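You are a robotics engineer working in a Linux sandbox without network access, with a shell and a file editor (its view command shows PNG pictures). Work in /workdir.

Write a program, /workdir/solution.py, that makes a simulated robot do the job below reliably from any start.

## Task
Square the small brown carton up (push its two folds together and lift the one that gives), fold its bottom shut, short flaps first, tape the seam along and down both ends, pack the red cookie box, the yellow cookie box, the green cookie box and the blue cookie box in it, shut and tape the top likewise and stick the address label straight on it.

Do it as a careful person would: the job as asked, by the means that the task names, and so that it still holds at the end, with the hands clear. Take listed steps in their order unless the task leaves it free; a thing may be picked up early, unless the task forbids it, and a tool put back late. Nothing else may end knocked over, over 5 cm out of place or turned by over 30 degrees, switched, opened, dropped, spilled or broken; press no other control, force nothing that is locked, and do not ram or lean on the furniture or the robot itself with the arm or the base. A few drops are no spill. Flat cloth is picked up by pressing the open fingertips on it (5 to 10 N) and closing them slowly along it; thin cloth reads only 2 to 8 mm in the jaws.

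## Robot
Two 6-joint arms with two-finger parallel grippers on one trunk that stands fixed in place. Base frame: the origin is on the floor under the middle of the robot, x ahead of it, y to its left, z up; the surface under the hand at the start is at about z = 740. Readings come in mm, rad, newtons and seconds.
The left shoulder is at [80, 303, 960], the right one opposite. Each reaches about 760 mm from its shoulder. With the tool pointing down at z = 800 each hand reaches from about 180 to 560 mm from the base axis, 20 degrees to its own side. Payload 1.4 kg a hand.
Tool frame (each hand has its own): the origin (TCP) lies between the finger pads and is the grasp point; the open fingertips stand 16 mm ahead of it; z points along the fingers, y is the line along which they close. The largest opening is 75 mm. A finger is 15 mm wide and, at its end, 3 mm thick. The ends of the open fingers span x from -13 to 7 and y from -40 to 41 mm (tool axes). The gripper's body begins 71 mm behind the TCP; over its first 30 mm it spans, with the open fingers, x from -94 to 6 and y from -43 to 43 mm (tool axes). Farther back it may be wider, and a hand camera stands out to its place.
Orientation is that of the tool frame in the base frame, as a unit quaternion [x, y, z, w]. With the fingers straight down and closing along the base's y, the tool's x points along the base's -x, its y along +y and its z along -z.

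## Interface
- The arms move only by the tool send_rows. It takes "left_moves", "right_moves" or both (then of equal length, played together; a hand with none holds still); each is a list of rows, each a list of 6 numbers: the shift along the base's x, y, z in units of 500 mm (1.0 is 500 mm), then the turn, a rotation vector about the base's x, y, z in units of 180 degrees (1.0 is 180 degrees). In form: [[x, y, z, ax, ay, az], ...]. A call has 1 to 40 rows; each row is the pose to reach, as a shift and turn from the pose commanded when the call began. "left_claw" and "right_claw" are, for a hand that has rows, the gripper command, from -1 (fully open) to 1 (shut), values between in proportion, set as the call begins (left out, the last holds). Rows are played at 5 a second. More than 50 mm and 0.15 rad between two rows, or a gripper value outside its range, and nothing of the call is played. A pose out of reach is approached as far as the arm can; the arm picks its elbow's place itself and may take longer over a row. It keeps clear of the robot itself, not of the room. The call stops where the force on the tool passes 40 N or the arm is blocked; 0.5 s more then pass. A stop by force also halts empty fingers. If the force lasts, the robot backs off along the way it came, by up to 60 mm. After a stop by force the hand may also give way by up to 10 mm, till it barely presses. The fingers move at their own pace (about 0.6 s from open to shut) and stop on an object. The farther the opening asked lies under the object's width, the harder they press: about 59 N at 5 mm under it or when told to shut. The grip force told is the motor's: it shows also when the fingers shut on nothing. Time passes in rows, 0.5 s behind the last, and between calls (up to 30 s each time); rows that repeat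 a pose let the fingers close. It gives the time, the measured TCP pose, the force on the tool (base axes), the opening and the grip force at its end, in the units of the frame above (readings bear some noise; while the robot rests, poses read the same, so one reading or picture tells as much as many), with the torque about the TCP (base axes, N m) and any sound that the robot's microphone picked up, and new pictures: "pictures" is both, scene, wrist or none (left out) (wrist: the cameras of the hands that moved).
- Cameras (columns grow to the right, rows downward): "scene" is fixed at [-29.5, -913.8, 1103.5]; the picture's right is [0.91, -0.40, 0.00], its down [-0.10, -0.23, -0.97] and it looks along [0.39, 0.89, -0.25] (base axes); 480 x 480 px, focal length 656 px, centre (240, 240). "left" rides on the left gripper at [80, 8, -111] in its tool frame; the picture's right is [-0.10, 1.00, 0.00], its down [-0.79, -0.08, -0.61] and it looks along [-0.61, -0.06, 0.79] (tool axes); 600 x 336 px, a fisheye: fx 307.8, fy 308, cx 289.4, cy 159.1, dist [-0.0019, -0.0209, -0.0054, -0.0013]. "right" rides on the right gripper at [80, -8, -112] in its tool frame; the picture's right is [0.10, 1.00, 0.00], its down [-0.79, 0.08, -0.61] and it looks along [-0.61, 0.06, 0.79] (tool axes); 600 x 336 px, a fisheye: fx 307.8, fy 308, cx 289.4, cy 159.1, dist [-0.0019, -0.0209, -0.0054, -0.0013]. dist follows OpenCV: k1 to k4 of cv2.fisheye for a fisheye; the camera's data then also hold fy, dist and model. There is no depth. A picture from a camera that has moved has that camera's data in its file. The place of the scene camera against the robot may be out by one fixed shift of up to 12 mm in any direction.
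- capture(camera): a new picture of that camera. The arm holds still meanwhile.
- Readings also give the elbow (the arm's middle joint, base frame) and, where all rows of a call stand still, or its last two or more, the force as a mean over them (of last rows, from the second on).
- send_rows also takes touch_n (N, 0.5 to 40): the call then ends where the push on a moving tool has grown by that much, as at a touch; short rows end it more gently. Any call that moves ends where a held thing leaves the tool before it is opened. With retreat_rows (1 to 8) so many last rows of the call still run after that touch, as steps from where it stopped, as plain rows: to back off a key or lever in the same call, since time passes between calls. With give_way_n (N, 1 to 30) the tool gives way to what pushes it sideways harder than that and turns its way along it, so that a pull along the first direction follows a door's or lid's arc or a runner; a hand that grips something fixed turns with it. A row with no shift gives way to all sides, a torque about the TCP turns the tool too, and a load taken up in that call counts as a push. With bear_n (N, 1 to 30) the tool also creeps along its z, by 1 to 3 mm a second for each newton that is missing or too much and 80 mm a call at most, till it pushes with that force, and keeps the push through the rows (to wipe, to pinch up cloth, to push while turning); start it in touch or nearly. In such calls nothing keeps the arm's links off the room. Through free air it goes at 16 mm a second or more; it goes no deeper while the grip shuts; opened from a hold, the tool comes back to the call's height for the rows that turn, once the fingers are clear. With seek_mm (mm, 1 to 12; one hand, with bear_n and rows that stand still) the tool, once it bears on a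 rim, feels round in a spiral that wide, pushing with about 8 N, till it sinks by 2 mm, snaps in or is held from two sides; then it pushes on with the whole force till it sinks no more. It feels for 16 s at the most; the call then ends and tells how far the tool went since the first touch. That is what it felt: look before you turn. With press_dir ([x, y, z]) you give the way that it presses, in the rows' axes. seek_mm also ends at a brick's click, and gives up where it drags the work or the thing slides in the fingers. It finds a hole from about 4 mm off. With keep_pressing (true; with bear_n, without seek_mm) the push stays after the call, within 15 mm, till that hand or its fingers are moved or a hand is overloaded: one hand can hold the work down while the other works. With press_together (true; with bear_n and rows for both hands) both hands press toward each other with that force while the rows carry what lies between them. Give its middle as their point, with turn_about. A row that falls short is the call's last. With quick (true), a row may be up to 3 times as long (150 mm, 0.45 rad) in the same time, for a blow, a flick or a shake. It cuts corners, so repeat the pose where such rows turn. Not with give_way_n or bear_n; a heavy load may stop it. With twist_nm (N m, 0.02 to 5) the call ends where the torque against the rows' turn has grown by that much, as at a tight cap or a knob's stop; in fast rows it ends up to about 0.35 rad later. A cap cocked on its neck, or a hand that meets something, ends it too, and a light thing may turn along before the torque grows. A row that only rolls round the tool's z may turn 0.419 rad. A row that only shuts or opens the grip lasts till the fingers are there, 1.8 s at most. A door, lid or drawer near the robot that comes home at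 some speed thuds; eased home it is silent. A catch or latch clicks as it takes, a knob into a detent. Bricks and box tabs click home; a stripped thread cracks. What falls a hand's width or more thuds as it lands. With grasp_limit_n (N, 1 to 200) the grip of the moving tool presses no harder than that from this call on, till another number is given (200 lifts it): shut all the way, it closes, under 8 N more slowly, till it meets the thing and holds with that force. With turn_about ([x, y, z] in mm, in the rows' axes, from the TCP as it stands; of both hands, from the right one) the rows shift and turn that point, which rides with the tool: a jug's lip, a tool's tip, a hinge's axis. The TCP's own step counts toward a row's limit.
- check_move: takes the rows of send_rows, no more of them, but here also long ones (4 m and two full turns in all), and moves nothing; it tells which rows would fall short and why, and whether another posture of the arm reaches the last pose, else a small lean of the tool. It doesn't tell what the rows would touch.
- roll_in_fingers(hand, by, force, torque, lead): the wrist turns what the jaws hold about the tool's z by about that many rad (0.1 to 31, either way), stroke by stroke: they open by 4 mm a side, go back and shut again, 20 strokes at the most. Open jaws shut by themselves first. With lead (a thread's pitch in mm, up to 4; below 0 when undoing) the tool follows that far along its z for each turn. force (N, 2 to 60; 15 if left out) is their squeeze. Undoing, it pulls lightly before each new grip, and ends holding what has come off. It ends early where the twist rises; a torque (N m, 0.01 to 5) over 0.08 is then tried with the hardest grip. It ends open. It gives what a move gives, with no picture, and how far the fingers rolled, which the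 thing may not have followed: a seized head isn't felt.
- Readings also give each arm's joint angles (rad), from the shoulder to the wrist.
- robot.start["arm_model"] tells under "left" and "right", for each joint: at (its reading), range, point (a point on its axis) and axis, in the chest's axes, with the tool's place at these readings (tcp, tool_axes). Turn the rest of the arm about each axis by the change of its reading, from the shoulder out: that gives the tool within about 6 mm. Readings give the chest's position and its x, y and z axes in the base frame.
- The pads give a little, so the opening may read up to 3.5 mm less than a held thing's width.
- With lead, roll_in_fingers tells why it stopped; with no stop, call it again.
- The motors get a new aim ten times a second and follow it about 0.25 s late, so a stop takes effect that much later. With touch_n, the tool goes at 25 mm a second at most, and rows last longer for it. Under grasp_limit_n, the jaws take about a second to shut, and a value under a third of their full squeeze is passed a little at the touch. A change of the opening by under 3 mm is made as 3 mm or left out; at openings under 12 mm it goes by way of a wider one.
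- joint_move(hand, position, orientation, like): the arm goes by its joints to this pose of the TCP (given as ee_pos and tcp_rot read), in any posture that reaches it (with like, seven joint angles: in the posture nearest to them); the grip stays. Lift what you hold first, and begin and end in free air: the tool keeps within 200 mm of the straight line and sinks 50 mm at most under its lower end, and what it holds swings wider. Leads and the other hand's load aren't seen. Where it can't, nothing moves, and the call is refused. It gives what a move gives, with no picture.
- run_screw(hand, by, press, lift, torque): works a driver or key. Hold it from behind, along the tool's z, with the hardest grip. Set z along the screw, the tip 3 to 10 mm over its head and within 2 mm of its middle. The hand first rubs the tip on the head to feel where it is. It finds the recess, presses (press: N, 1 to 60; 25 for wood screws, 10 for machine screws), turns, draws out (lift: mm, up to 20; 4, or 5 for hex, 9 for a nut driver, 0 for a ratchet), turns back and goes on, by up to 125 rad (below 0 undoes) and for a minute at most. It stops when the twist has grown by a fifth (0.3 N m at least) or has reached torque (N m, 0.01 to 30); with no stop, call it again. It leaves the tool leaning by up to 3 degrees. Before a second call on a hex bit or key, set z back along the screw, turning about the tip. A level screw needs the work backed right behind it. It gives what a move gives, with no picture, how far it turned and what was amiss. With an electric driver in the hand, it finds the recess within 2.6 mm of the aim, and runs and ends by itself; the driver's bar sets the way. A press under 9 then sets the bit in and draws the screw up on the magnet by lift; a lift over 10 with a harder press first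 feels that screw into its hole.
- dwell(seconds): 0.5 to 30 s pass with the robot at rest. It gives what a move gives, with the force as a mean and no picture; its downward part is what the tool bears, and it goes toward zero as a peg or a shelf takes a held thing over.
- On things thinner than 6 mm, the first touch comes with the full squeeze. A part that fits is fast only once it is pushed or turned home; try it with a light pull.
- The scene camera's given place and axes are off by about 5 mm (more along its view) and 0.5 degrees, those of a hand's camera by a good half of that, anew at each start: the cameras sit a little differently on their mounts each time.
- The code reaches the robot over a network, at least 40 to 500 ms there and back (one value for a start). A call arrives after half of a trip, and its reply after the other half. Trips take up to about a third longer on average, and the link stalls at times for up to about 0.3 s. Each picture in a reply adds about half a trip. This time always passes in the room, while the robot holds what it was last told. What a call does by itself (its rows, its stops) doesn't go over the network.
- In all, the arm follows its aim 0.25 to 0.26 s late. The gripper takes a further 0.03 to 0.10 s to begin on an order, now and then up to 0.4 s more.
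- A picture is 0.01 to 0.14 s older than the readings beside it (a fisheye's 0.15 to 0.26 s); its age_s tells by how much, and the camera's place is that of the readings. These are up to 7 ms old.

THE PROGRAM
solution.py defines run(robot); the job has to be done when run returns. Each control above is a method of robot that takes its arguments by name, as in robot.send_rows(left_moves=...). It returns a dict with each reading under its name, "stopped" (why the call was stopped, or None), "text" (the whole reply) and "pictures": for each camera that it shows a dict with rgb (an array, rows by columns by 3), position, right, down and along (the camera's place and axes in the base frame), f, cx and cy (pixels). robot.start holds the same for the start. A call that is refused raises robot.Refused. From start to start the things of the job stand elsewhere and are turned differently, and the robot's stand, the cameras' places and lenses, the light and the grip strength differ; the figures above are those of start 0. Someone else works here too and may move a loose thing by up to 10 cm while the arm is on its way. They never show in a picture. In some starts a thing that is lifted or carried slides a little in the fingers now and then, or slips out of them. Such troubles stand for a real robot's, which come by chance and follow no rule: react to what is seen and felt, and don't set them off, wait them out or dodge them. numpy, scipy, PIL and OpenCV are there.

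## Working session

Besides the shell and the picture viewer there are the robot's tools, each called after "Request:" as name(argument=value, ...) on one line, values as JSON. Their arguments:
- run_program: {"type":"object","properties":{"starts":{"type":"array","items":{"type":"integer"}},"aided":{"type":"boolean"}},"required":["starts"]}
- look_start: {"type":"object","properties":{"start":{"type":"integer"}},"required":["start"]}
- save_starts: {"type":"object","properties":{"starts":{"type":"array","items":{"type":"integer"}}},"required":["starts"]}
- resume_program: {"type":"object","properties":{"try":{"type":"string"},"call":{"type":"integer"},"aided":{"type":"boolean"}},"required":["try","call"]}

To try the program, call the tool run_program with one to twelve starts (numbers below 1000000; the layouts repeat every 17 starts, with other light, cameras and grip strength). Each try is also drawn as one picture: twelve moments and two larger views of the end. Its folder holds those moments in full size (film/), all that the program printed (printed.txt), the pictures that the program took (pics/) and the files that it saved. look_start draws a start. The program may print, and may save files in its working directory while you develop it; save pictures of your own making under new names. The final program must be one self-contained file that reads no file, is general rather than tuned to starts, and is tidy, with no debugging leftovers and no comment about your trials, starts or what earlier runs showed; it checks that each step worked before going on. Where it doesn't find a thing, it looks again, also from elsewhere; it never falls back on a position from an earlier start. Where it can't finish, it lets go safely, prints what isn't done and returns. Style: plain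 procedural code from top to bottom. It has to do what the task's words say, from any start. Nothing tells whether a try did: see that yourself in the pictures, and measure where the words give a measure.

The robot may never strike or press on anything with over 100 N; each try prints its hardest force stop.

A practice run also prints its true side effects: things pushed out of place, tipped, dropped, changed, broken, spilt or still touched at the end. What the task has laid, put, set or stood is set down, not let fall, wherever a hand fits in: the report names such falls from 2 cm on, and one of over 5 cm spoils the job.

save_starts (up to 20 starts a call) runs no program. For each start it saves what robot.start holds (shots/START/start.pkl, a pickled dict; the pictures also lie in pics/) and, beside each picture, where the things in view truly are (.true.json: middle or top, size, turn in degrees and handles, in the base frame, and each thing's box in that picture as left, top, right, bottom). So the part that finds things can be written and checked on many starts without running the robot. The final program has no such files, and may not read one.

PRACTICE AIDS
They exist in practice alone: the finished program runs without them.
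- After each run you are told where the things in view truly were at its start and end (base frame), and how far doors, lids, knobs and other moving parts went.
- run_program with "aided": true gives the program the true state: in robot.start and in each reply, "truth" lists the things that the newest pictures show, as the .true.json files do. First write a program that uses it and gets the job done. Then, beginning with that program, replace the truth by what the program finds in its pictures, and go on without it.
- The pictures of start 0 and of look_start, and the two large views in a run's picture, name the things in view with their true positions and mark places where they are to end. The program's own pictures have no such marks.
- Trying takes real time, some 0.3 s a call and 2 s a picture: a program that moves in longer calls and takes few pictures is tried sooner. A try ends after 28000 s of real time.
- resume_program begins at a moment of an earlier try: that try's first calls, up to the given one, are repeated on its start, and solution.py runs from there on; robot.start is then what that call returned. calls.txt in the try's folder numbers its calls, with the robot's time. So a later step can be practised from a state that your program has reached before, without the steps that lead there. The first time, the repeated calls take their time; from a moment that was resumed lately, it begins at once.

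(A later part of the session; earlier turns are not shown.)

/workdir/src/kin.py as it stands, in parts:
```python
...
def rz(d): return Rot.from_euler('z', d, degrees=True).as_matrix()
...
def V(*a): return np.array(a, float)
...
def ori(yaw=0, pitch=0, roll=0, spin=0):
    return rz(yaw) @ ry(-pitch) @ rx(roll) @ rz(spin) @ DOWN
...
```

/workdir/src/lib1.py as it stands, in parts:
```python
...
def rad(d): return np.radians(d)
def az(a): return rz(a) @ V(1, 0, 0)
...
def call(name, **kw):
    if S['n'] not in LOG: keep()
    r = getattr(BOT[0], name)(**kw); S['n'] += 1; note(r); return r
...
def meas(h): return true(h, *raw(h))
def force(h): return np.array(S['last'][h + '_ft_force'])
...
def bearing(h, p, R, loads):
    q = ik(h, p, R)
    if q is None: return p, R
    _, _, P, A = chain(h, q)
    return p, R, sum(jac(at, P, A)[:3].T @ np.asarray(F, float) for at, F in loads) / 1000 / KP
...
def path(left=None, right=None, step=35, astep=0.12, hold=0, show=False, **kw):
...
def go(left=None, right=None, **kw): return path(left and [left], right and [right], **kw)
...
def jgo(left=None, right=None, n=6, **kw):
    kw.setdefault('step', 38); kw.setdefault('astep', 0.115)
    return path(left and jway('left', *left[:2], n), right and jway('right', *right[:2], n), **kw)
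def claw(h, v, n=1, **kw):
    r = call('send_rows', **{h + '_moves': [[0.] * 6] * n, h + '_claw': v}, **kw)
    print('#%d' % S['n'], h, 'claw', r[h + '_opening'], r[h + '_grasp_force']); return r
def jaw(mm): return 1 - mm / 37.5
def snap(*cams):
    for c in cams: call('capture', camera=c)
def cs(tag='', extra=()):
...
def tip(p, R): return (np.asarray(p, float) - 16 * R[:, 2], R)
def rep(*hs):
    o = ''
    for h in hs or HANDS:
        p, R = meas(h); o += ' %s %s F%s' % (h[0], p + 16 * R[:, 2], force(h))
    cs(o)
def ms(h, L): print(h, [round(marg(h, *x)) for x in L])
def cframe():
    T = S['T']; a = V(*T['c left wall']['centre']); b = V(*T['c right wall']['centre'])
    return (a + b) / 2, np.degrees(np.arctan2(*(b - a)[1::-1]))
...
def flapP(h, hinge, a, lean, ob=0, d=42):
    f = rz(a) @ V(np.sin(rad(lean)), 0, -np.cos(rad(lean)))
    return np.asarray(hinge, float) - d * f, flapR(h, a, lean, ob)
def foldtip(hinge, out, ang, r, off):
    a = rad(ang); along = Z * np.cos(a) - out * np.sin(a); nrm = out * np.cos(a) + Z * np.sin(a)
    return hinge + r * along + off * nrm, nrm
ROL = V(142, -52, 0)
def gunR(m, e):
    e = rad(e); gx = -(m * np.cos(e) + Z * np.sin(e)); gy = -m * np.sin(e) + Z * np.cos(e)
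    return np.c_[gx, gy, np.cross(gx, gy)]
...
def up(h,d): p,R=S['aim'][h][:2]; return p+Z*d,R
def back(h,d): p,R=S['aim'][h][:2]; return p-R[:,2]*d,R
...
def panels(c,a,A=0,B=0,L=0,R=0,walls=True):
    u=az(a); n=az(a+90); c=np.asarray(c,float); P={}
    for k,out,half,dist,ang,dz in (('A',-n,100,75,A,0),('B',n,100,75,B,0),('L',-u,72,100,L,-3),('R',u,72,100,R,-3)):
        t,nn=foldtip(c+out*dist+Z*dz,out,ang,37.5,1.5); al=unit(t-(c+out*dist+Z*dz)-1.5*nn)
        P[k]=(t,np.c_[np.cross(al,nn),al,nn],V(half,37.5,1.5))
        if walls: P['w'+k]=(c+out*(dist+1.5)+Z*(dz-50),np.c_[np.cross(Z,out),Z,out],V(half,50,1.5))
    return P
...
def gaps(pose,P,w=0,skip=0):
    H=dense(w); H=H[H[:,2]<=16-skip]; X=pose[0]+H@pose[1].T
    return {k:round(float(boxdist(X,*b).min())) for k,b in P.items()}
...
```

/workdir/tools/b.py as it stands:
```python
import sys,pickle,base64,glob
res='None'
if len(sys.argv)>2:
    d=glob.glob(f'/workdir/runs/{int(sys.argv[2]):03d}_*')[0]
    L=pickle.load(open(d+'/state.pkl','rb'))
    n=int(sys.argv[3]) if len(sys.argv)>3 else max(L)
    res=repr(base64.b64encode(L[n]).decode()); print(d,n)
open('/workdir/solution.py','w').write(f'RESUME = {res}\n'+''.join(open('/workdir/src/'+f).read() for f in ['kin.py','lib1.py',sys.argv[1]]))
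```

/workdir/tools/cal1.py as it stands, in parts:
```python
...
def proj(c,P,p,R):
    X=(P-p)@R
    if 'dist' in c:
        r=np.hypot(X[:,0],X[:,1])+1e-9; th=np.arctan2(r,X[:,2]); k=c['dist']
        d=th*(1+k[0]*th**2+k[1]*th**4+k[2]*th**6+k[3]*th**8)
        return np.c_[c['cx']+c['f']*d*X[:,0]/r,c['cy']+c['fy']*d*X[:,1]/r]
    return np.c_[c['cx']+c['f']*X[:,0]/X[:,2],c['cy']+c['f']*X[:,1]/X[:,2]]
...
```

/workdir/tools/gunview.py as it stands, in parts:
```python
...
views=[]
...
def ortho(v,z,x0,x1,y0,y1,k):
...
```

```bash
cd /workdir
cat >> src/lib1.py <<'EOF'
def tracker(h,c,a):
    p0,R0=meas(h); ut=R0.T@az(a); c=np.array(c,float)
    def now():
        p,R=meas(h); v=R@ut; d=(np.degrees(np.arctan2(v[1],v[0]))-a+180)%360-180
        x=p+rz(d)@(c-p0); x[2]=c[2]
        return x,a+d
    return now
def fold(h,o,where,side,dist,along,top,M,Rf,down=2):
    hold=S['aim'][o][:2]
    def P(x,r,off=0,M=0,up=0,w=75):
        c,a=where(); out=az(a+side); H=c+dist*out+az(a+side+90)*along
        t,nn=foldtip(H,out,x,r,off+3); t=t+Z*up; R=Rf(a+side,x); F=-M/r*nn; s=np.sign(R[:,1]@nn)
        return {h:bearing(h,*tip(t-s*w/2*R[:,1],R),[(t,F)]),o:bearing(o,*hold,[(t,-F*V(1,1,0)),(hold[0],-down*Z)])}
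    def angle(w=75):
        c,a=where(); out=az(a+side); p,R=meas(h); d=p+16*R[:,2]+np.sign(R[:,1]@(out+Z))*w/2*R[:,1]-c-dist*out
        r=np.hypot(d@out,d[2]); return np.degrees(np.arctan2(-d@out,d[2])+3/r),r
    jgo(**{h:P(0,45,off=22,up=60)[h],h+'_claw':-1}); go(**P(0,45,off=12),hold=1); rep(h)
    x=0
    for k in range(16):
        go(**P(x,np.interp(x,(0,50,90),(47,56,48)),M=M),hold=1,step=6)
        got,r=angle(); print('   aim %d got %.0f r %.0f M %.0f'%(x,got,r,M),where()[0],round(where()[1],1)); rep(h)
        if got>top-4: break
        M=np.clip(M+4*(x-got),100,500); x=min(top,max(got,0)+18)
    return P,M
EOF
cat > src/p1.py <<'EOF'
def main():
    c,a=cframe(); c[2]=915
    where=tracker('right',c,a)
    P,M=fold('left','right',where,-90,75,-20,90,250,lambda o,x: ori(o-90,15,-25))
    snap('scene')
EOF
python3 tools/b.py p1.py 60 80; sed -n 1,8p runs/060_start0/printed.txt; cat runs/060_start0/calls.txt | sed -n 76,84p | cut -c1-100
```

```text
/workdir/runs/060_start0 80
#73 right claw 24.0 0.1
#75 right claw 2.2 58.7
#75  r [397.2 -78.5 966.3] F[ 1.1 -1.1  1. ] mid [321.   1. 865.] y-90 t90 th=87.6 Fb=-1 Lb=90 Rb=90 
#76  r [373.9 -80.3 961.5] F[ 3.8 -0.8  0.9] mid [320.  -0. 865.] y-91 t90 th=87.4 Bb=24 Fb=-1 Ft=2 Lb=91 Rb=90 
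#77  r [353.4 -79.8 943.6] F[ 0.7 -1.6  3.4] mid [321.  -0. 866.] y-91 t90 th=87.5 Bb=54 Fb=-1 Lb=91 Rb=90 
#78  mid [321.  -0. 866.] y-91 t90 th=87.5 Bb=54 Fb=-1 Lb=89 Rb=89 
#80  mid [380. -51. 866.] y-155 t90 th=92.4 Bb=54 Fb=-1 Lb=89 Rb=86 
[69, 55, 37, 15] [35, 35, 37, 42]
76 139.7 s send_rows
77 141.5 s send_rows
78 142.7 s send_rows
79 144.8 s send_rows
80 150.1 s send_rows
81 151.9 s send_rows
82 153.1 s send_rows
83 154.4 s send_rows
84 155.8 s send_rows
```

Request:
resume_program(try="060_start0", call=80, aided=true)

```text
start 0: the program ran to its end; ended at 172 s after 14 calls; force stops 0; side effects: post carton is still touched; post carton back bottom is still touched; picture: runs/061_start0/film.png
truly, at the start (base frame, mm): small brown carton middle [350.0, 84.0, 741.0], turned -99.0 degrees; red cookie box middle [305.0, 311.0, 759.0], turned -77.0 degrees; small brown carton inside top [306.0, 91.0, 818.0], turned -99.0 degrees; yellow cookie box middle [413.0, 425.0, 759.0], turned -144.0 degrees; green cookie box middle [437.0, 292.0, 759.0], turned -54.0 degrees; blue cookie box middle [534.0, 454.0, 759.0], turned 179.0 degrees; address label middle [371.0, -434.0, 815.0], turned -90.0 degrees; small brown carton back bottom flap middle [239.0, -50.0, 750.0], turned to 0.0 degrees (shut 90.0, open 0.0); small brown carton back wall middle [326.0, -64.0, 750.0], turned to 178.0 degrees (shut 90.0, open 0.0); small brown carton right wall middle [322.0, -89.0, 744.0], turned to 2.0 degrees (shut 90.0, open 0.0); small brown carton front bottom flap middle [263.0, 98.0, 741.0], turned to 0.0 degrees (shut 90.0, open 0.0); small brown carton left bottom flap middle [271.0, 122.0, 748.0], turned to 0.0 degrees (shut 90.0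, open 0.0); small brown carton left wall middle [354.0, 108.0, 748.0], turned to 2.0 degrees (shut 90.0, open 0.0); small brown carton back top flap middle [413.0, -78.0, 750.0], turned to 0.0 degrees (shut 90.0, open 0.0); small brown carton right top flap middle [405.0, -103.0, 744.0], turned to -0.0 degrees (shut 90.0, open 0.0); small brown carton front top flap middle [437.0, 70.0, 741.0], turned to 0.0 degrees (shut 90.0, open 0.0)
truly, at the end (base frame, mm): small brown carton middle [346.0, 18.0, 870.0], turned -156.0 degrees; red cookie box middle [305.0, 311.0, 759.0], turned -77.0 degrees; yellow cookie box middle [413.0, 425.0, 759.0], turned -144.0 degrees; address label middle [371.0, -434.0, 815.0], turned -90.0 degrees; small brown carton front bottom flap middle [355.0, -2.0, 953.0], turned to 27.3 degrees (shut 90.0, open 0.0); small brown carton right bottom flap middle [322.0, -78.0, 914.0], turned to 87.8 degrees (shut 90.0, open 0.0); small brown carton left bottom flap middle [439.0, -28.0, 913.0], turned to 88.9 degrees (shut 90.0, open 0.0); small brown carton right wall middle [287.0, -93.0, 866.0], turned to 91.9 degrees (shut 90.0, open 0.0); small brown carton back bottom flap middle [401.0, -94.0, 933.0], turned to 58.7 degrees (shut 90.0, open 0.0); small brown carton left wall middle [472.0, -9.0, 866.0], turned to 91.9 degrees (shut 90.0, open 0.0); small brown carton back wall middle [413.0, -120.0, 862.0], turned to 88.1 degrees (shut 90.0, open 0.0); small brown carton front top flap middle [344.0, 21.0, 783.0], turned to 1.5 degrees (shut 90.0, open 0.0); small brown carton right top flap middle [285.0, -88.0, 782.0], turned to 0.0 degrees (shut 90.0, open 0.0); small brown carton left top flap middle [470.0, -5.0, 782.0], turned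 to 0.1 degrees (shut 90.0, open 0.0); small brown carton back top flap middle [407.0, -106.0, 776.0], turned to 15.4 degrees (shut 90.0, open 0.0); red tape gun middle [444.0, -260.0, 769.0], turned 20.0 degrees
truly, parts that move: small brown carton back bottom flap turns from 90 (shut) to 0 (open) degrees: 0 at the start, -0.3 to 74.9 on the way, 58.7 at the end; small brown carton back wall turns from 90 (shut) to 0 (open) degrees: 178 at the start, 87.6 to 178 on the way, 88.1 at the end; small brown carton right wall turns from 90 (shut) to 0 (open) degrees: 2 at the start, 2 to 92.4 on the way, 91.9 at the end; small brown carton front bottom flap turns from 90 (shut) to 0 (open) degrees: 0 at the start, -1.1 to 57.3 on the way, 27.3 at the end; small brown carton left bottom flap turns from 90 (shut) to 0 (open) degrees: 0 at the start, 0 to 90.7 on the way, 88.9 at the end; small brown carton left wall turns from 90 (shut) to 0 (open) degrees: 2 at the start, 2 to 92.4 on the way, 91.9 at the end; small brown carton back top flap turns from 90 (shut) to 0 (open) degrees: 0 at the start, -0.3 to 15.4 on the way, 15.4 at the end; small brown carton right top flap turns from 90 (shut) to 0 (open) degrees: -0 at the start, -0 to -0 on the way, 0 at the end
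#82  l [370.9   7.2 976.2] F[ 1.2 -0.7  0.7] mid [380. -51. 865.] y-155 t90 th=92.4 Bb=55 Fb=-1 Lb=89 Rb=86 
   aim 0 got 22 r 50 M 250 [375.8 -42.7 915. ] -152.9
#83  l [380.5 -10.9 979.3] F[-2.8  5.6 -1.2] mid [379. -46. 866.] y-154 t90 th=91.9 Bb=56 Fb=11 Lb=89 Rb=86 
   aim 39 got 20 r 48 M 164 [380.5 -52.  915. ] -154.7
#84  l [387.4 -18.5 975.7] F[-2.2  5.8  2.9] mid [382. -54. 865.] y-156 t90 th=91.9 Bb=56 Bt=4 Fb=12 Lb=89 Rb=86 
   aim 37 got 34 r 50 M 243 [379.8 -51.3 915. ] -154.6
#85  l [392.  -28.4 973. ] F[-2.8  7.   3.4] mid [383. -54. 865.] y-156 t90 th=91.4 Bb=56 Bt=4 Fb=25 Lb=89 Rb=87 
   aim 51 got 46 r 51 M 260 [379.8 -52.1 915. ] -154.8
#86  l [396.5 -36.9 966.9] F[-2.   3.3  3.7] mid [383. -54. 865.] y-156 t90 th=91.2 Bb=56 Bt=4 Fb=38 Lb=89 Rb=87 
   aim 63 got 62 r 51 M 284 [380.  -52.5 915. ] -154.8
#87  l [400.2 -45.8 956.1] F[-0.5  2.3  5.7] mid [383. -54. 865.] y-156 t90 th=91.2 Bb=56 Bt=4 Fb=57 Lb=89 Rb=88 
   aim 80 got -147 r 14 M 288 [379.3 -47.2 915. ] -153.9
#88  l [380.5   5.2 919. ] F[ 1.  -1.8  4.8] mid [380. -46. 865.] y-154 t90 th=90.7 Bb=55 Fb=36 Ft=3 Lb=89 Rb=87 
   aim 18 got 30 r 38 M 500 [373.3 -39.3 915. ] -151.6
#89  l [373.6 -11.5 963.2] F[-4.   9.8 -0.6] mid [373. -36. 885.] y-154 t108 th=91.9 Bb=75 Fb=27 Ft=2 Lb=89 Rb=88 
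   aim 47 got 30 r 25 M 452 [376.2 -47.5 915. ] -153.5
#90  l [376.5 -14.  950.2] F[-4.5  8.1  2.3] mid [374. -42. 878.] y-155 t105 th=92 Bb=71 Fb=27 Ft=2 Lb=89 Rb=88 
   aim 47 got 33 r 25 M 500 [375.7 -47.1 915. ] -153.3
#91  l [375.8 -15.5 948.4] F[-4.8  8.8  3.9] mid [375. -42. 877.] y-155 t105 th=91.9 Bb=70 Fb=27 Ft=2 Lb=89 Rb=88 
   aim 51 got 47 r 15 M 500 [376.4 -48.7 915. ] -153.7
#92  l [375.9 -14.7 937.3] F[-2.4  8.1  1.4] mid [377. -46. 873.] y-156 t100 th=91.9 Bb=65 Fb=27 Ft=2 Lb=89 Rb=88 
   aim 64 got 150 r 6 M 500 [377.5 -50.2 915. ] -154.1
#93  l [375.2 -14.1 921. ] F[-1.2  5.6  1.7] mid [380. -51. 866.] y-156 t93 th=91.9 Bb=59 Fb=27 Ft=2 Lb=89 Rb=88 
calls 94
```

```bash
cd /workdir; sed -i 's/s=np.sign(R\[:,1\]@nn)/s=np.sign(R[:,1]@out)/; s/np.sign(R\[:,1\]@(out+Z))/np.sign(R[:,1]@out)/' src/lib1.py
cat >> src/lib1.py <<'EOF'
def G(c,a,b,F=0,ob=75,e=94,d=58):
    H=c+az(a+90)*76.5+az(a)*e
    p,R=flapP('right',H,a+90,b,ob,d); return bearing('right',p,R,[(H,-F*Z)])
def bar(c,a,along,beyond,h,F=0,pitch=80):
    R=ori(a+90,pitch); t=c+az(a)*along+az(a+90)*beyond+Z*(3+h)
    return bearing('left',t-R@V(7,0,16),R,[(t,-F*Z)])
EOF
cat > src/p1.py <<'EOF'
def main():
    c,a=cframe(); c[2]=915
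    where=tracker('right',c,a)
    P,M=fold('left','right',where,-90,75,-20,90,250,lambda o,x: ori(o-90,15,-25))
    c,a=cframe(); c[2]=915
    go(right=G(c,a,80,2),step=8,hold=1); rep('right')
    call('dwell',seconds=10)
    go(right=G(c,a,62,0),step=8); claw('right',jaw(10)); go(right=back('right',50)); rep('left')
    go(left=P(45,55,off=10,up=50)['left'],step=12); cs()
    jgo(right=tip(V(350,-300,950),ori(20,25)),left=bar(c,a,50,25,90),left_claw=1); cs()
    c,a=cframe(); c[2]=915
    print(gaps(bar(c,a,50,18,0),panels(c,a,90,90,90,90)))
    for h,F,b in ((55,0,28),(35,6,25),(15,8,20),(0,10,18),(0,13,18)):
        go(left=bar(c,a,50,b,h,F),hold=1,step=8); rep('left')
    snap('scene')
EOF
python3 tools/b.py p1.py 60 80; sed -n '/^def main/,$p' runs/014_start0/solution.py; cat tools/iks.py | head -40
```

```text
/workdir/runs/060_start0 80
def main():
    jgo(right=(V(300,-260,900),ori(0,10)),hold=2,pictures='wrist'); gs()
    t=S['T']['red tape gun']; G=rz(t['yaw']); c=V(*t['centre'])
    p=c+G@V(-48,-18,0); p[2]=769; R=G@ori(0,25)
    go(right=(p-70*R[:,2],R),hold=2,right_claw=-0.4,show=True)
    go(right=(p,R),step=15,hold=2,pictures='both',show=True)
    claw('right',1,3); gs()
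    go(right=(p+Z*60,R),step=10,hold=3,pictures='both',show=True); gs()
    go(right=(p+Z*150,R),step=20,hold=3,pictures='both',show=True); gs()
    call('dwell',seconds=3); gs(); print(force('right'),S['last']['right_torque'])
    m=rz(200)@V(1,0,0)
    T=guntool(V(440,-30,850),gunR(m,50),-48,25); print(T[0],np.degrees(ik('right',*T)))
    jgo(right=T,hold=3,pictures='both',show=True,step=30,astep=0.1); gs()
import sys; sys.path.insert(0,'/workdir/src')
from kin import *
ROL=V(142,-52,0)
def gunR(m,e):
    e=np.radians(e); gx=-(m*np.cos(e)+V(0,0,1)*np.sin(e)); gy=-m*np.sin(e)+V(0,0,1)*np.cos(e)
    return np.c_[gx,gy,np.cross(gx,gy)]
def tool(pr,G,gx,p,flip=False):
    Rt=ori(180,-p) if flip else ori(0,p)
    return pr+G@(V(gx,-18,0)-ROL),G@Rt
def poses(c,m,top,e1=90,e2=42,e3=28):
    Z=V(0,0,1);c=V(c[0],c[1],top)
    return [(c-115*m-50*Z,e1),(c-115*m+5*Z,e1),(c-60*m+12*Z,60),(c+12*Z,45),(c+115*m+5*Z,e2),(c+115*m-55*Z,e2),(c+115*m-55*Z,e3)]
if __name__=='__main__':
  for top in (846,921):
   for flip in (False,True):
    for gx,p in ((-45,30),(-45,45),(-60,55),(-75,70)):
      res=[]
      for ps in range(0,360,15):
        m=rz(ps)@V(1,0,0); best=(-99,)
        for cx in range(260,561,30):
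          for cy in range(-210,241,30):
            w=99
            for pr,e in poses((cx,cy),m,top):
                w=min(w,margin('right',*tool(pr,gunR(m,e),gx,p,flip)))
                if w<best[0] or w<-5: break
            else: best=(round(w),cx,cy)
        if best[0]>-5: res.append((ps,)+best)
      print(top,flip,gx,p,res)
```

Request:
resume_program(try="060_start0", call=80, aided=true)

```text
start 0: the program ran to its end; ended at 190 s after 22 calls; force stops 0; side effects: post carton front bottom is still touched; picture: runs/062_start0/film.png
truly, at the start (base frame, mm): small brown carton middle [350.0, 84.0, 741.0], turned -99.0 degrees; red cookie box middle [305.0, 311.0, 759.0], turned -77.0 degrees; small brown carton inside top [306.0, 91.0, 818.0], turned -99.0 degrees; yellow cookie box middle [413.0, 425.0, 759.0], turned -144.0 degrees; green cookie box middle [437.0, 292.0, 759.0], turned -54.0 degrees; blue cookie box middle [534.0, 454.0, 759.0], turned 179.0 degrees; address label middle [371.0, -434.0, 815.0], turned -90.0 degrees; small brown carton back bottom flap middle [239.0, -50.0, 750.0], turned to 0.0 degrees (shut 90.0, open 0.0); small brown carton back wall middle [326.0, -64.0, 750.0], turned to 178.0 degrees (shut 90.0, open 0.0); small brown carton right wall middle [322.0, -89.0, 744.0], turned to 2.0 degrees (shut 90.0, open 0.0); small brown carton front bottom flap middle [263.0, 98.0, 741.0], turned to 0.0 degrees (shut 90.0, open 0.0); small brown carton left bottom flap middle [271.0, 122.0, 748.0], turned to 0.0 degrees (shut 90.0, open 0.0); small brown carton left wall middle [354.0, 108.0, 748.0], turned to 2.0 degrees (shut 90.0, open 0.0); small brown carton back top flap middle [413.0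, -78.0, 750.0], turned to 0.0 degrees (shut 90.0, open 0.0); small brown carton right top flap middle [405.0, -103.0, 744.0], turned to -0.0 degrees (shut 90.0, open 0.0); small brown carton front top flap middle [437.0, 70.0, 741.0], turned to 0.0 degrees (shut 90.0, open 0.0)
truly, at the end (base frame, mm): small brown carton middle [333.0, 11.0, 865.0], turned -135.0 degrees; red cookie box middle [305.0, 311.0, 759.0], turned -77.0 degrees; yellow cookie box middle [413.0, 425.0, 759.0], turned -144.0 degrees; green cookie box middle [437.0, 292.0, 759.0], turned -54.0 degrees; blue cookie box middle [534.0, 454.0, 759.0], turned 179.0 degrees; address label middle [371.0, -434.0, 815.0], turned -90.0 degrees; small brown carton right bottom flap middle [342.0, -89.0, 909.0], turned to 94.2 degrees (shut 90.0, open 0.0); small brown carton right wall middle [315.0, -115.0, 865.0], turned to 89.5 degrees (shut 90.0, open 0.0); small brown carton back bottom flap middle [421.0, -79.0, 942.0], turned to 45.7 degrees (shut 90.0, open 0.0); small brown carton front bottom flap middle [360.0, -16.0, 915.0], turned to 90.6 degrees (shut 90.0, open 0.0); small brown carton back wall middle [440.0, -98.0, 865.0], turned to 90.5 degrees (shut 90.0, open 0.0); small brown carton left bottom flap middle [432.0, 2.0, 908.0], turned to 95.5 degrees (shut 90.0, open 0.0); small brown carton right top flap middle [315.0, -115.0, 781.0], turned to -0.0 degrees (shut 90.0, open 0.0); small brown carton back top flap middle [438.0, -96.0, 778.0], turned to 4.0 degrees (shut 90.0, open 0.0); small brown carton left wall middle [459.0, 28.0, 865.0], turned to 89.5 degrees (shut 90.0, open 0.0); small brown carton front top flap middle [332.0, 12.0, 778.0], turned to -2.0 degrees (shut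 90.0, open 0.0)
truly, parts that move: small brown carton back bottom flap turns from 90 (shut) to 0 (open) degrees: 0 at the start, 0 to 82.3 on the way, 45.7 at the end; small brown carton back wall turns from 90 (shut) to 0 (open) degrees: 178 at the start, 87.6 to 178 on the way, 90.5 at the end; small brown carton right wall turns from 90 (shut) to 0 (open) degrees: 2 at the start, 2 to 92.4 on the way, 89.5 at the end; small brown carton front bottom flap turns from 90 (shut) to 0 (open) degrees: 0 at the start, -1 to 90.6 on the way, 90.6 at the end; small brown carton left bottom flap turns from 90 (shut) to 0 (open) degrees: 0 at the start, 0 to 95.5 on the way, 95.5 at the end; small brown carton left wall turns from 90 (shut) to 0 (open) degrees: 2 at the start, 2 to 92.4 on the way, 89.5 at the end; small brown carton back top flap turns from 90 (shut) to 0 (open) degrees: 0 at the start, -0.3 to 4 on the way, 4 at the end; small brown carton right top flap turns from 90 (shut) to 0 (open) degrees: -0 at the start, -0 to -0 on the way, -0 at the end
6 Bt=4 Fb=56 Lb=89 Rb=88 
   aim 79 got 81 r 49 M 294 [381.1 -53.3 915. ] -155.2
#88  l [401.9 -50.7 940.7] F[1.5 1.4 5.2] mid [384. -54. 865.] y-156 t90 th=91.1 Bb=56 Fb=78 Ft=-2 Lb=89 Rb=89 
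   aim 90 got 92 r 46 M 286 [381.7 -54.5 915. ] -155.3
#89  l [402.3 -50.5 931.2] F[0.2 0.8 7.6] mid [383. -54. 865.] y-156 t90 th=91.1 Bb=56 Fb=90 Ft=-1 Lb=90 Rb=90 
!! margin right -3 [ 65.  28. 163. -91. 145. -76.] row 3 of 5
#90  r [ 322.5 -104.8  921.6] F[ 1.4 -0.7  9.3] mid [382. -52. 865.] y-157 t90 th=91.2 Bb=82 Bt=2 Fb=90 Lb=90 Rb=90 
#93 right claw 10.1 0.5
#94  l [401.4 -49.9 931.1] F[0.2 0.8 8.9] mid [380. -54. 865.] y-156 t90 th=89.7 Bb=52 Fb=90 Lb=90 Rb=90 
#95  mid [360. -50. 865.] y-154 t90 th=89.7 Bb=48 Bt=1 Fb=53 Lb=89 Rb=87 
#96 l at [ 344.8  -73.2 1017.8] err [ 3.2 10.2  0.1] [ 6.2 51.5 33.2] F [ 0.7 -0.9  0.3] op 0.0
#96 r at [ 347.5 -147.2  932. ] err [  3.8 155.1 -32.5] [-35.3 -42.5  30.3] F [-0.9 -0.5 -0.8] op 10.1
     right hand out of reach, approached as far as the arm can: row 7 (row 7: the arm would meet the other arm; short by 11.0 mm and 0.052 rad)
#96  y-143 t90 th=89.5 Bb=46 Bt=1 Fb=53 Lb=89 Rb=87 
{'A': 3, 'wA': 20, 'B': 0, 'wB': 57, 'L': 37, 'wL': 109, 'R': 3, 'wR': 22}
#97 l at [358.2 -91.7 999.8] err [-1.4 10.8 17.1] [-0.7 12.2  4.6] F [0.7 1.1 2.5] op 0.0
     left hand out of reach, approached as far as the arm can: row 7 (row 7: the arm would meet the other arm; short by 7.0 mm and 0.122 rad)
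#97  l [ 368.7 -102.8  994.9] F[0.7 1.1 2.5] mid [407. -53. 865.] y-143 t90 th=89.5 Bb=46 Bt=1 Fb=53 Lb=89 Rb=87 
#98 l at [358.6 -92.1 998.3] err [ 0.9  8.1 35.6] [-0.7 11.8  4.6] F [0.8 1.2 2. ] op 0.0
     left hand out of reach, approached as far as the arm can: row 1 (row 1: the arm would meet the other arm; short by 26.0 mm and 0.052 rad)
#98  l [ 369.1 -103.2  993.5] F[0.8 1.2 2. ] mid [407. -53. 865.] y-143 t90 th=89.5 Bb=46 Bt=1 Fb=53 Lb=89 Rb=87 
#99 l at [358.6 -92.1 998.3] err [ 4.2  4.4 55.6] [-0.7 11.8  4.6] F [0.9 1.6 1.5] op 0.0
     left hand out of reach, approached as far as the arm can: row 1 (row 1: the arm would meet the other arm; short by 27.0 mm and 0.052 rad)
#99  l [ 369.1 -103.2  993.5] F[0.9 1.6 1.5] mid [407. -53. 865.] y-143 t90 th=89.5 Bb=46 Bt=1 Fb=53 Lb=89 Rb=87 
#100  l [ 361.4 -105.4  911.7] F[-1.8  5.4 14.3] mid [387. -44. 865.] y-135 t90 th=89.5 Bb=46 Bt=4 Fb=91 Lb=96 Rb=94 
#101  l [ 361.6 -104.7  909.4] F[-1.6  7.3 16.8] mid [387. -44. 865.] y-135 t90 th=89.5 Bb=46 Bt=4 Fb=91 Lb=96 Rb=94 
calls 102
```

```bash
cd /workdir
ls runs/014_start0/pics; python3 tools/v.py -t 014 -c 2 -s 1.3 1 2 3 4
```

```text
000_left.json
000_left.png
000_right.json
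000_right.png
000_scene.json
000_scene.png
001_right.json
001_right.png
003_right.json
003_right.png
003_scene.json
003_scene.png
005_right.json
005_right.png
005_scene.json
005_scene.png
006_right.json
006_right.png
006_scene.json
006_scene.png
008_right.json
008_right.png
008_scene.json
008_scene.png
/workdir/runs/014_start0 ['001_right', '003_right', '003_scene', '005_right', '005_scene', '006_right', '006_scene', '008_right', '008_scene'] (1404, 1248)
```

View /workdir/view/a.png

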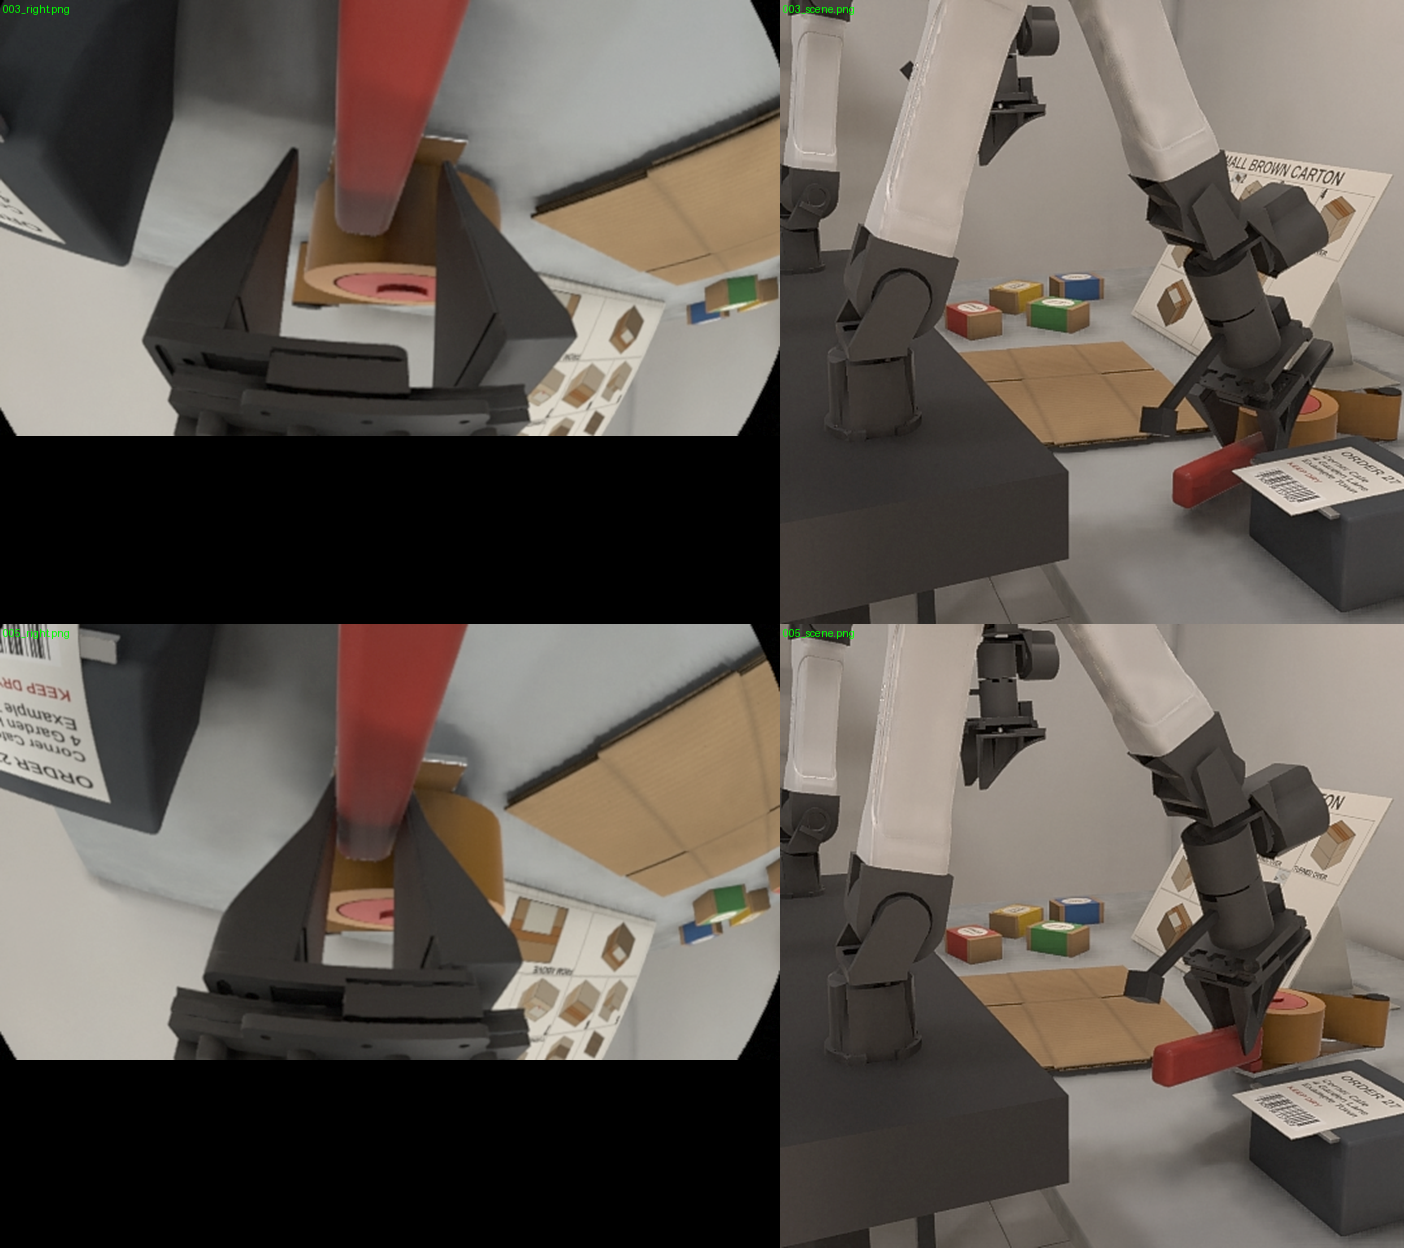

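```bash
cd /workdir; cat tools/gunview.py | head -30; ls view; sed -n '/^def main/,$p' runs/017_start0/solution.py; cat runs/017_start0/printed.txt | cut -c1-220 | tail -30
```

```text
from cal1 import *
out,_=pickle.load(open('/workdir/runs/012_start1/gun.pkl','rb'))
def grav(h,q):
    p,R,P,A=chain(h,q)
    ms=[(1,0.5*(P[1]+P[2]),1.3),(2,0.5*(P[2]+P[3]),0.9),(3,P[4],0.45),(4,P[5],0.4),(5,p-80*R[:,2]-30*R[:,0],0.6)]
    return np.array([sum(A[j]@np.cross(c-P[j],V(0,0,-9.81*m)) for k,c,m in ms if k>=j) for j in range(6)])/1000
x=np.r_[0.36,-1.82,0.57,-1.81,0.63,-1.66,-3.63,1.01,8.02,-0.05,0.13,-0.04,0,0.12,0.16,0.57,0.57,1.12]
G=V(418,-269,740);Rg=rz(10)
views=[]
for h,c,r in out:
    pt=V(*r[h+'_ee_pos']);Rt=Rot.from_quat(r[h+'_tcp_rot']).as_matrix(); pc,Rc=campose(c); q=np.delete(r[h+'_joint angles'],2)
    p,R,_,_=chain(h,q+np.radians(x[:6]+x[12:18]*grav(h,q)))
    views.append((c,p+R@(Rt.T@(pc-pt)+x[6:9]),R@rm(np.radians(x[9:12]))@Rt.T@Rc))
def ortho(v,z,x0,x1,y0,y1,k):
    X,Y=np.meshgrid(np.arange(x0,x1,1/k),np.arange(y1,y0,-1/k))
    P=np.c_[X.ravel(),Y.ravel(),np.full(X.size,z)]@Rg.T+G
    u=proj(v[0],P,v[1],v[2]).reshape(*X.shape,2).astype(np.float32)-.5
    im=cv2.remap(v[0]['rgb'],u[...,0],u[...,1],cv2.INTER_CUBIC); im=(255*(im/255.)**0.7).astype(np.uint8)
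    for gx in range(x0,x1,20):
        cv2.putText(im,str(gx),(int((gx-x0)*k),10),0,0.35,(0,255,0))
        for gy in range(y0,y1,20):
            cv2.circle(im,(int((gx-x0)*k),int((y1-gy)*k)),1,(0,255,0),-1)
            if gx==x0: cv2.putText(im,str(gy),(2,int((y1-gy)*k)),0,0.35,(0,255,0))
    return im
if __name__=='__main__':
    ims=[]
    for v in views[:6]:
        u=proj(v[0],(G+Rg@V(130,0,29))[None],v[1],v[2])[0]
        M=np.array([[4,0,280-4*u[0]],[0,4,250-4*u[1]]])
        im=cv2.warpAffine(v[0]['rgb'],M,(560,500),flags=cv2.INTER_CUBIC); ims.append((255*(im/255.)**0.6).astype(np.uint8))
a.png
b.png
def main():
    m=rz(182)@V(1,0,0)
    pr,G=gunmeas()
    go(right=guncmd(pr+Z*40,gunR(m,55)),step=20); gp(te())
    for e,F in ((75,10),(100,10),(120,8),(140,8)):
        G=gunR(m,e); p0=V(325,-110,753)
        jgo(right=guncmd(p0+Z*40,G),step=30,hold=1); gp(te())
        go(right=guncmd(p0,G,-F*Z),step=10,hold=3); gp(te())
        for d in (25,50):
            go(right=guncmd(p0+m*d,G,-F*Z),step=5,hold=1); gp(d)
        snap('scene')
        go(right=guncmd(p0+m*50+Z*40,G),step=10,hold=1); gp('up')
    snap('scene')
#35 true e 135.5 op 21.8 roller [ 341.6 -108.7  761.6] e 71.6 lean 0.1 psi 182.3 F [-0.7 -0.2  6. ]
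#36 25 roller [ 329.2 -110.8  760. ] e 69.2 lean 0.4 psi 182.6 F [ 2.4 -0.8  4. ]
#37 50 roller [ 308.7 -114.5  759.8] e 68.3 lean 1.0 psi 182.3 F [ 1.2 -0.3  4.9]
#39 up roller [ 270.2 -112.8  788.6] e 76.1 lean 0.1 psi 181.8 F [-1.1 -0.3 -5.5]
#40 true e 106.6 op 21.8 roller [ 320.  -109.9  796.4] e 100.4 lean 0.4 psi 182.2 F [-2.9  0.7 -4.5]
#41 true e 108.5 op 21.8 roller [338.6 -95.6 775. ] e 97.4 lean -3.7 psi 181.8 F [-0.5 -1.4 11. ]
#42 25 roller [335.2 -90.5 772.5] e 93.2 lean -5.3 psi 182.3 F [ 1.9 -0.5 10.9]
#43 50 roller [324.  -91.1 771.2] e 89.9 lean -5.4 psi 183.0 F [ 3.2 -0.3 10. ]
#45 up roller [ 269.8 -109.4  793.5] e 101.1 lean -0.9 psi 182.0 F [-0.4 -0.4 -5.9]
#46 true e 86.4 op 21.8 roller [ 322.  -107.9  800.8] e 120.0 lean -0.3 psi 182.1 F [-2.8  0.3 -4.2]
#47 true e 83.3 op 21.8 roller [324.5 -95.4 783.1] e 122.0 lean -3.0 psi 180.0 F [-0.2 -0.6  7.6]
#48 25 roller [303.5 -88.9 782.1] e 122.7 lean -4.9 psi 178.7 F [ 1.8 -0.3  6.8]
#49 50 roller [279.4 -88.8 781.6] e 122.4 lean -5.3 psi 178.5 F [ 1.1 -0.3  7.4]
#51 up roller [ 273.5 -105.9  794.9] e 121.0 lean -1.3 psi 181.1 F [ 0.1  0.2 -5. ]
!! margin right -23.265881278997558 [0.1 1.3 0.8 1.9 0.4 1.6]
#52 r at [ 451.4 -104.1  928.8] err [-47.   -1.6  17.6] [ -1.8 -13.1   1.6] F [-2.9  0.9 -3.3] op 21.8
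     right hand out of reach, approached as far as the arm can: row 3 (row 3: joint 4 at its end (1 is at the shoulder); short by 6.0 mm and 0.017 rad)
#52 true e 77.6 op 21.8 roller [ 306.8 -107.   801. ] e 128.4 lean -0.2 psi 181.3 F [-2.9  0.9 -3.3]
!! margin right -8.360795183144344 [0.1 1.4 0.7 1.7 0.5 1.5]
#53 r at [ 471.6 -103.3  902.9] err [-25.    1.7  64.6] [ 0.7  7.6 -4.9] F [-2.5  0.2  1.1] op 21.8
     right hand out of reach, approached as far as the arm can: row 6 (row 6: joint 4 at its end (1 is at the shoulder); short by 10.0 mm and 0.017 rad)
#53 true e 70.8 op 21.8 roller [ 314.4 -101.4  790.9] e 134.4 lean -1.1 psi 180.1 F [-2.5  0.2  1.1]
!! margin right -3.0714351692149995 [0.1 1.1 1.2 1.6 0.4 1.6]
#54 25 roller [337.2 -80.2 785.2] e 133.9 lean -7.0 psi 177.1 F [-3.6  0.  13.6]
#55 50 roller [324.4 -69.7 781.2] e 133.1 lean -9.4 psi 175.2 F [ 3.4 -1.3 12. ]
!! margin right -8.176546090693384 [0.1 1.  1.3 1.7 0.4 1.6]
#57 r at [ 459.3 -101.2  898.4] err [ 10.8   3.  -10. ] [ 2.7 -6.7 -1.7] F [ 2.5 -0.3  0.3] op 21.8
     right hand out of reach, approached as far as the arm can: row 7 (row 7: joint 4 at its end (1 is at the shoulder); short by 10.0 mm and 0.035 rad)
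#57 up roller [301.1 -86.8 788.8] e 135.1 lean -5.0 psi 178.2 F [ 2.5 -0.3  0.3]
calls 58
```

```bash
cd /workdir/tools; cat > /tmp/gv.py <<'EOF'
import sys; sys.path.insert(0,'/workdir/tools')
from gunview import *
ims=[ortho(v,58,-160,180,-90,80,3.2) for v in views[:1]]
o=[]
for v in views[:6]:
    u=proj(v[0],(G+Rg@V(115,-20,29))[None],v[1],v[2])[0]
    M=np.array([[3,0,180-3*u[0]],[0,3,170-3*u[1]]])
    im=cv2.warpAffine(v[0]['rgb'],M,(362,340),flags=cv2.INTER_CUBIC); o.append((255*(im/255.)**0.6).astype(np.uint8))
B=np.vstack([np.hstack(o[:3]),np.hstack(o[3:6])]); A=ims[0][:,:B.shape[1]]
cv2.imwrite('/workdir/view/a.png',np.vstack([A,B])[...,::-1])
EOF
python3 /tmp/gv.py
```

```text
(no output)
```

View /workdir/view/a.png

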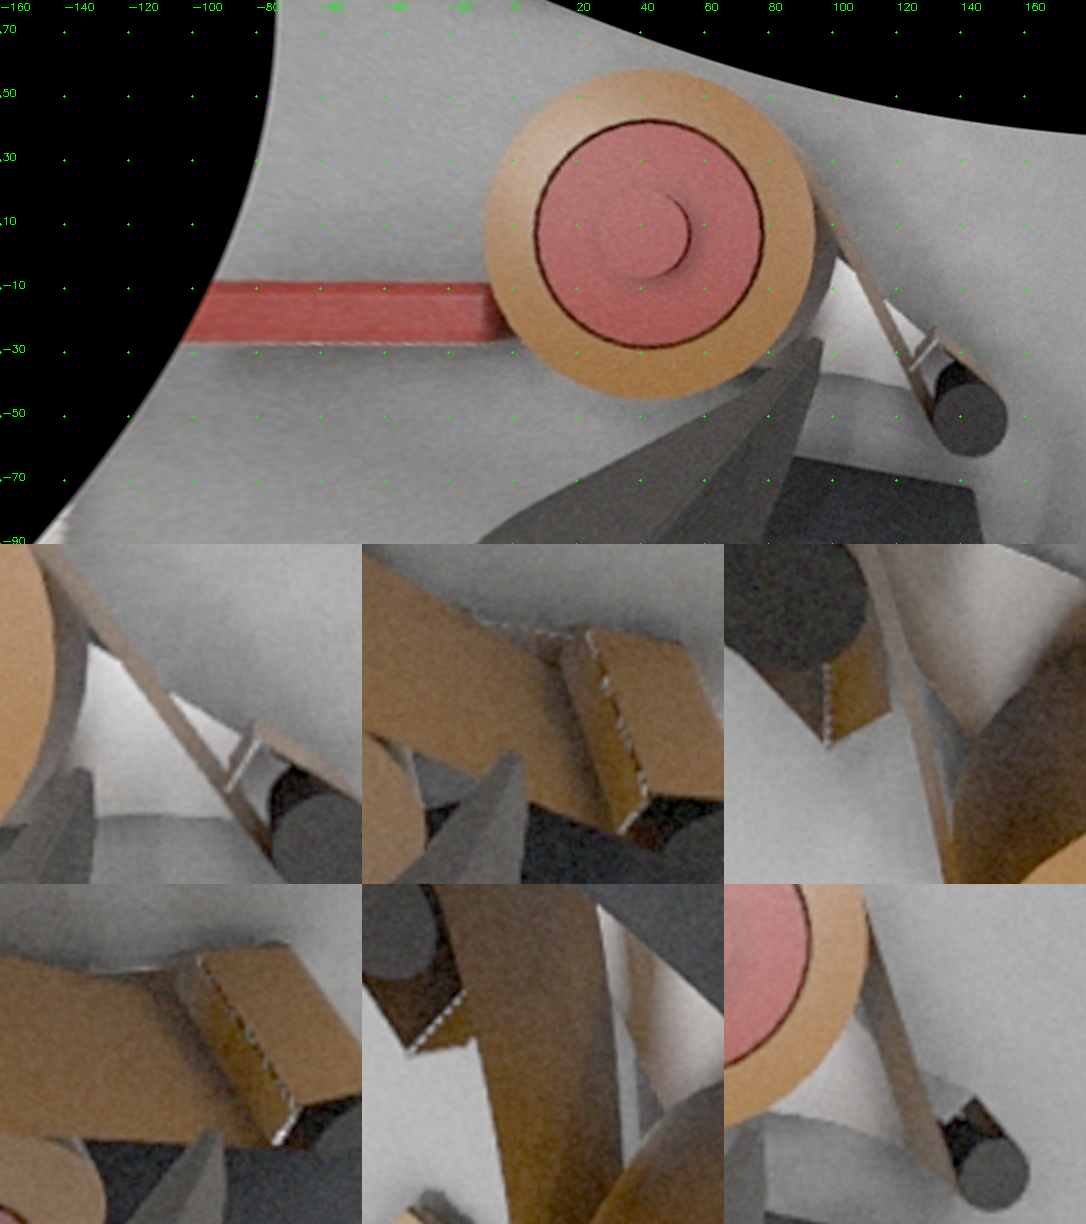

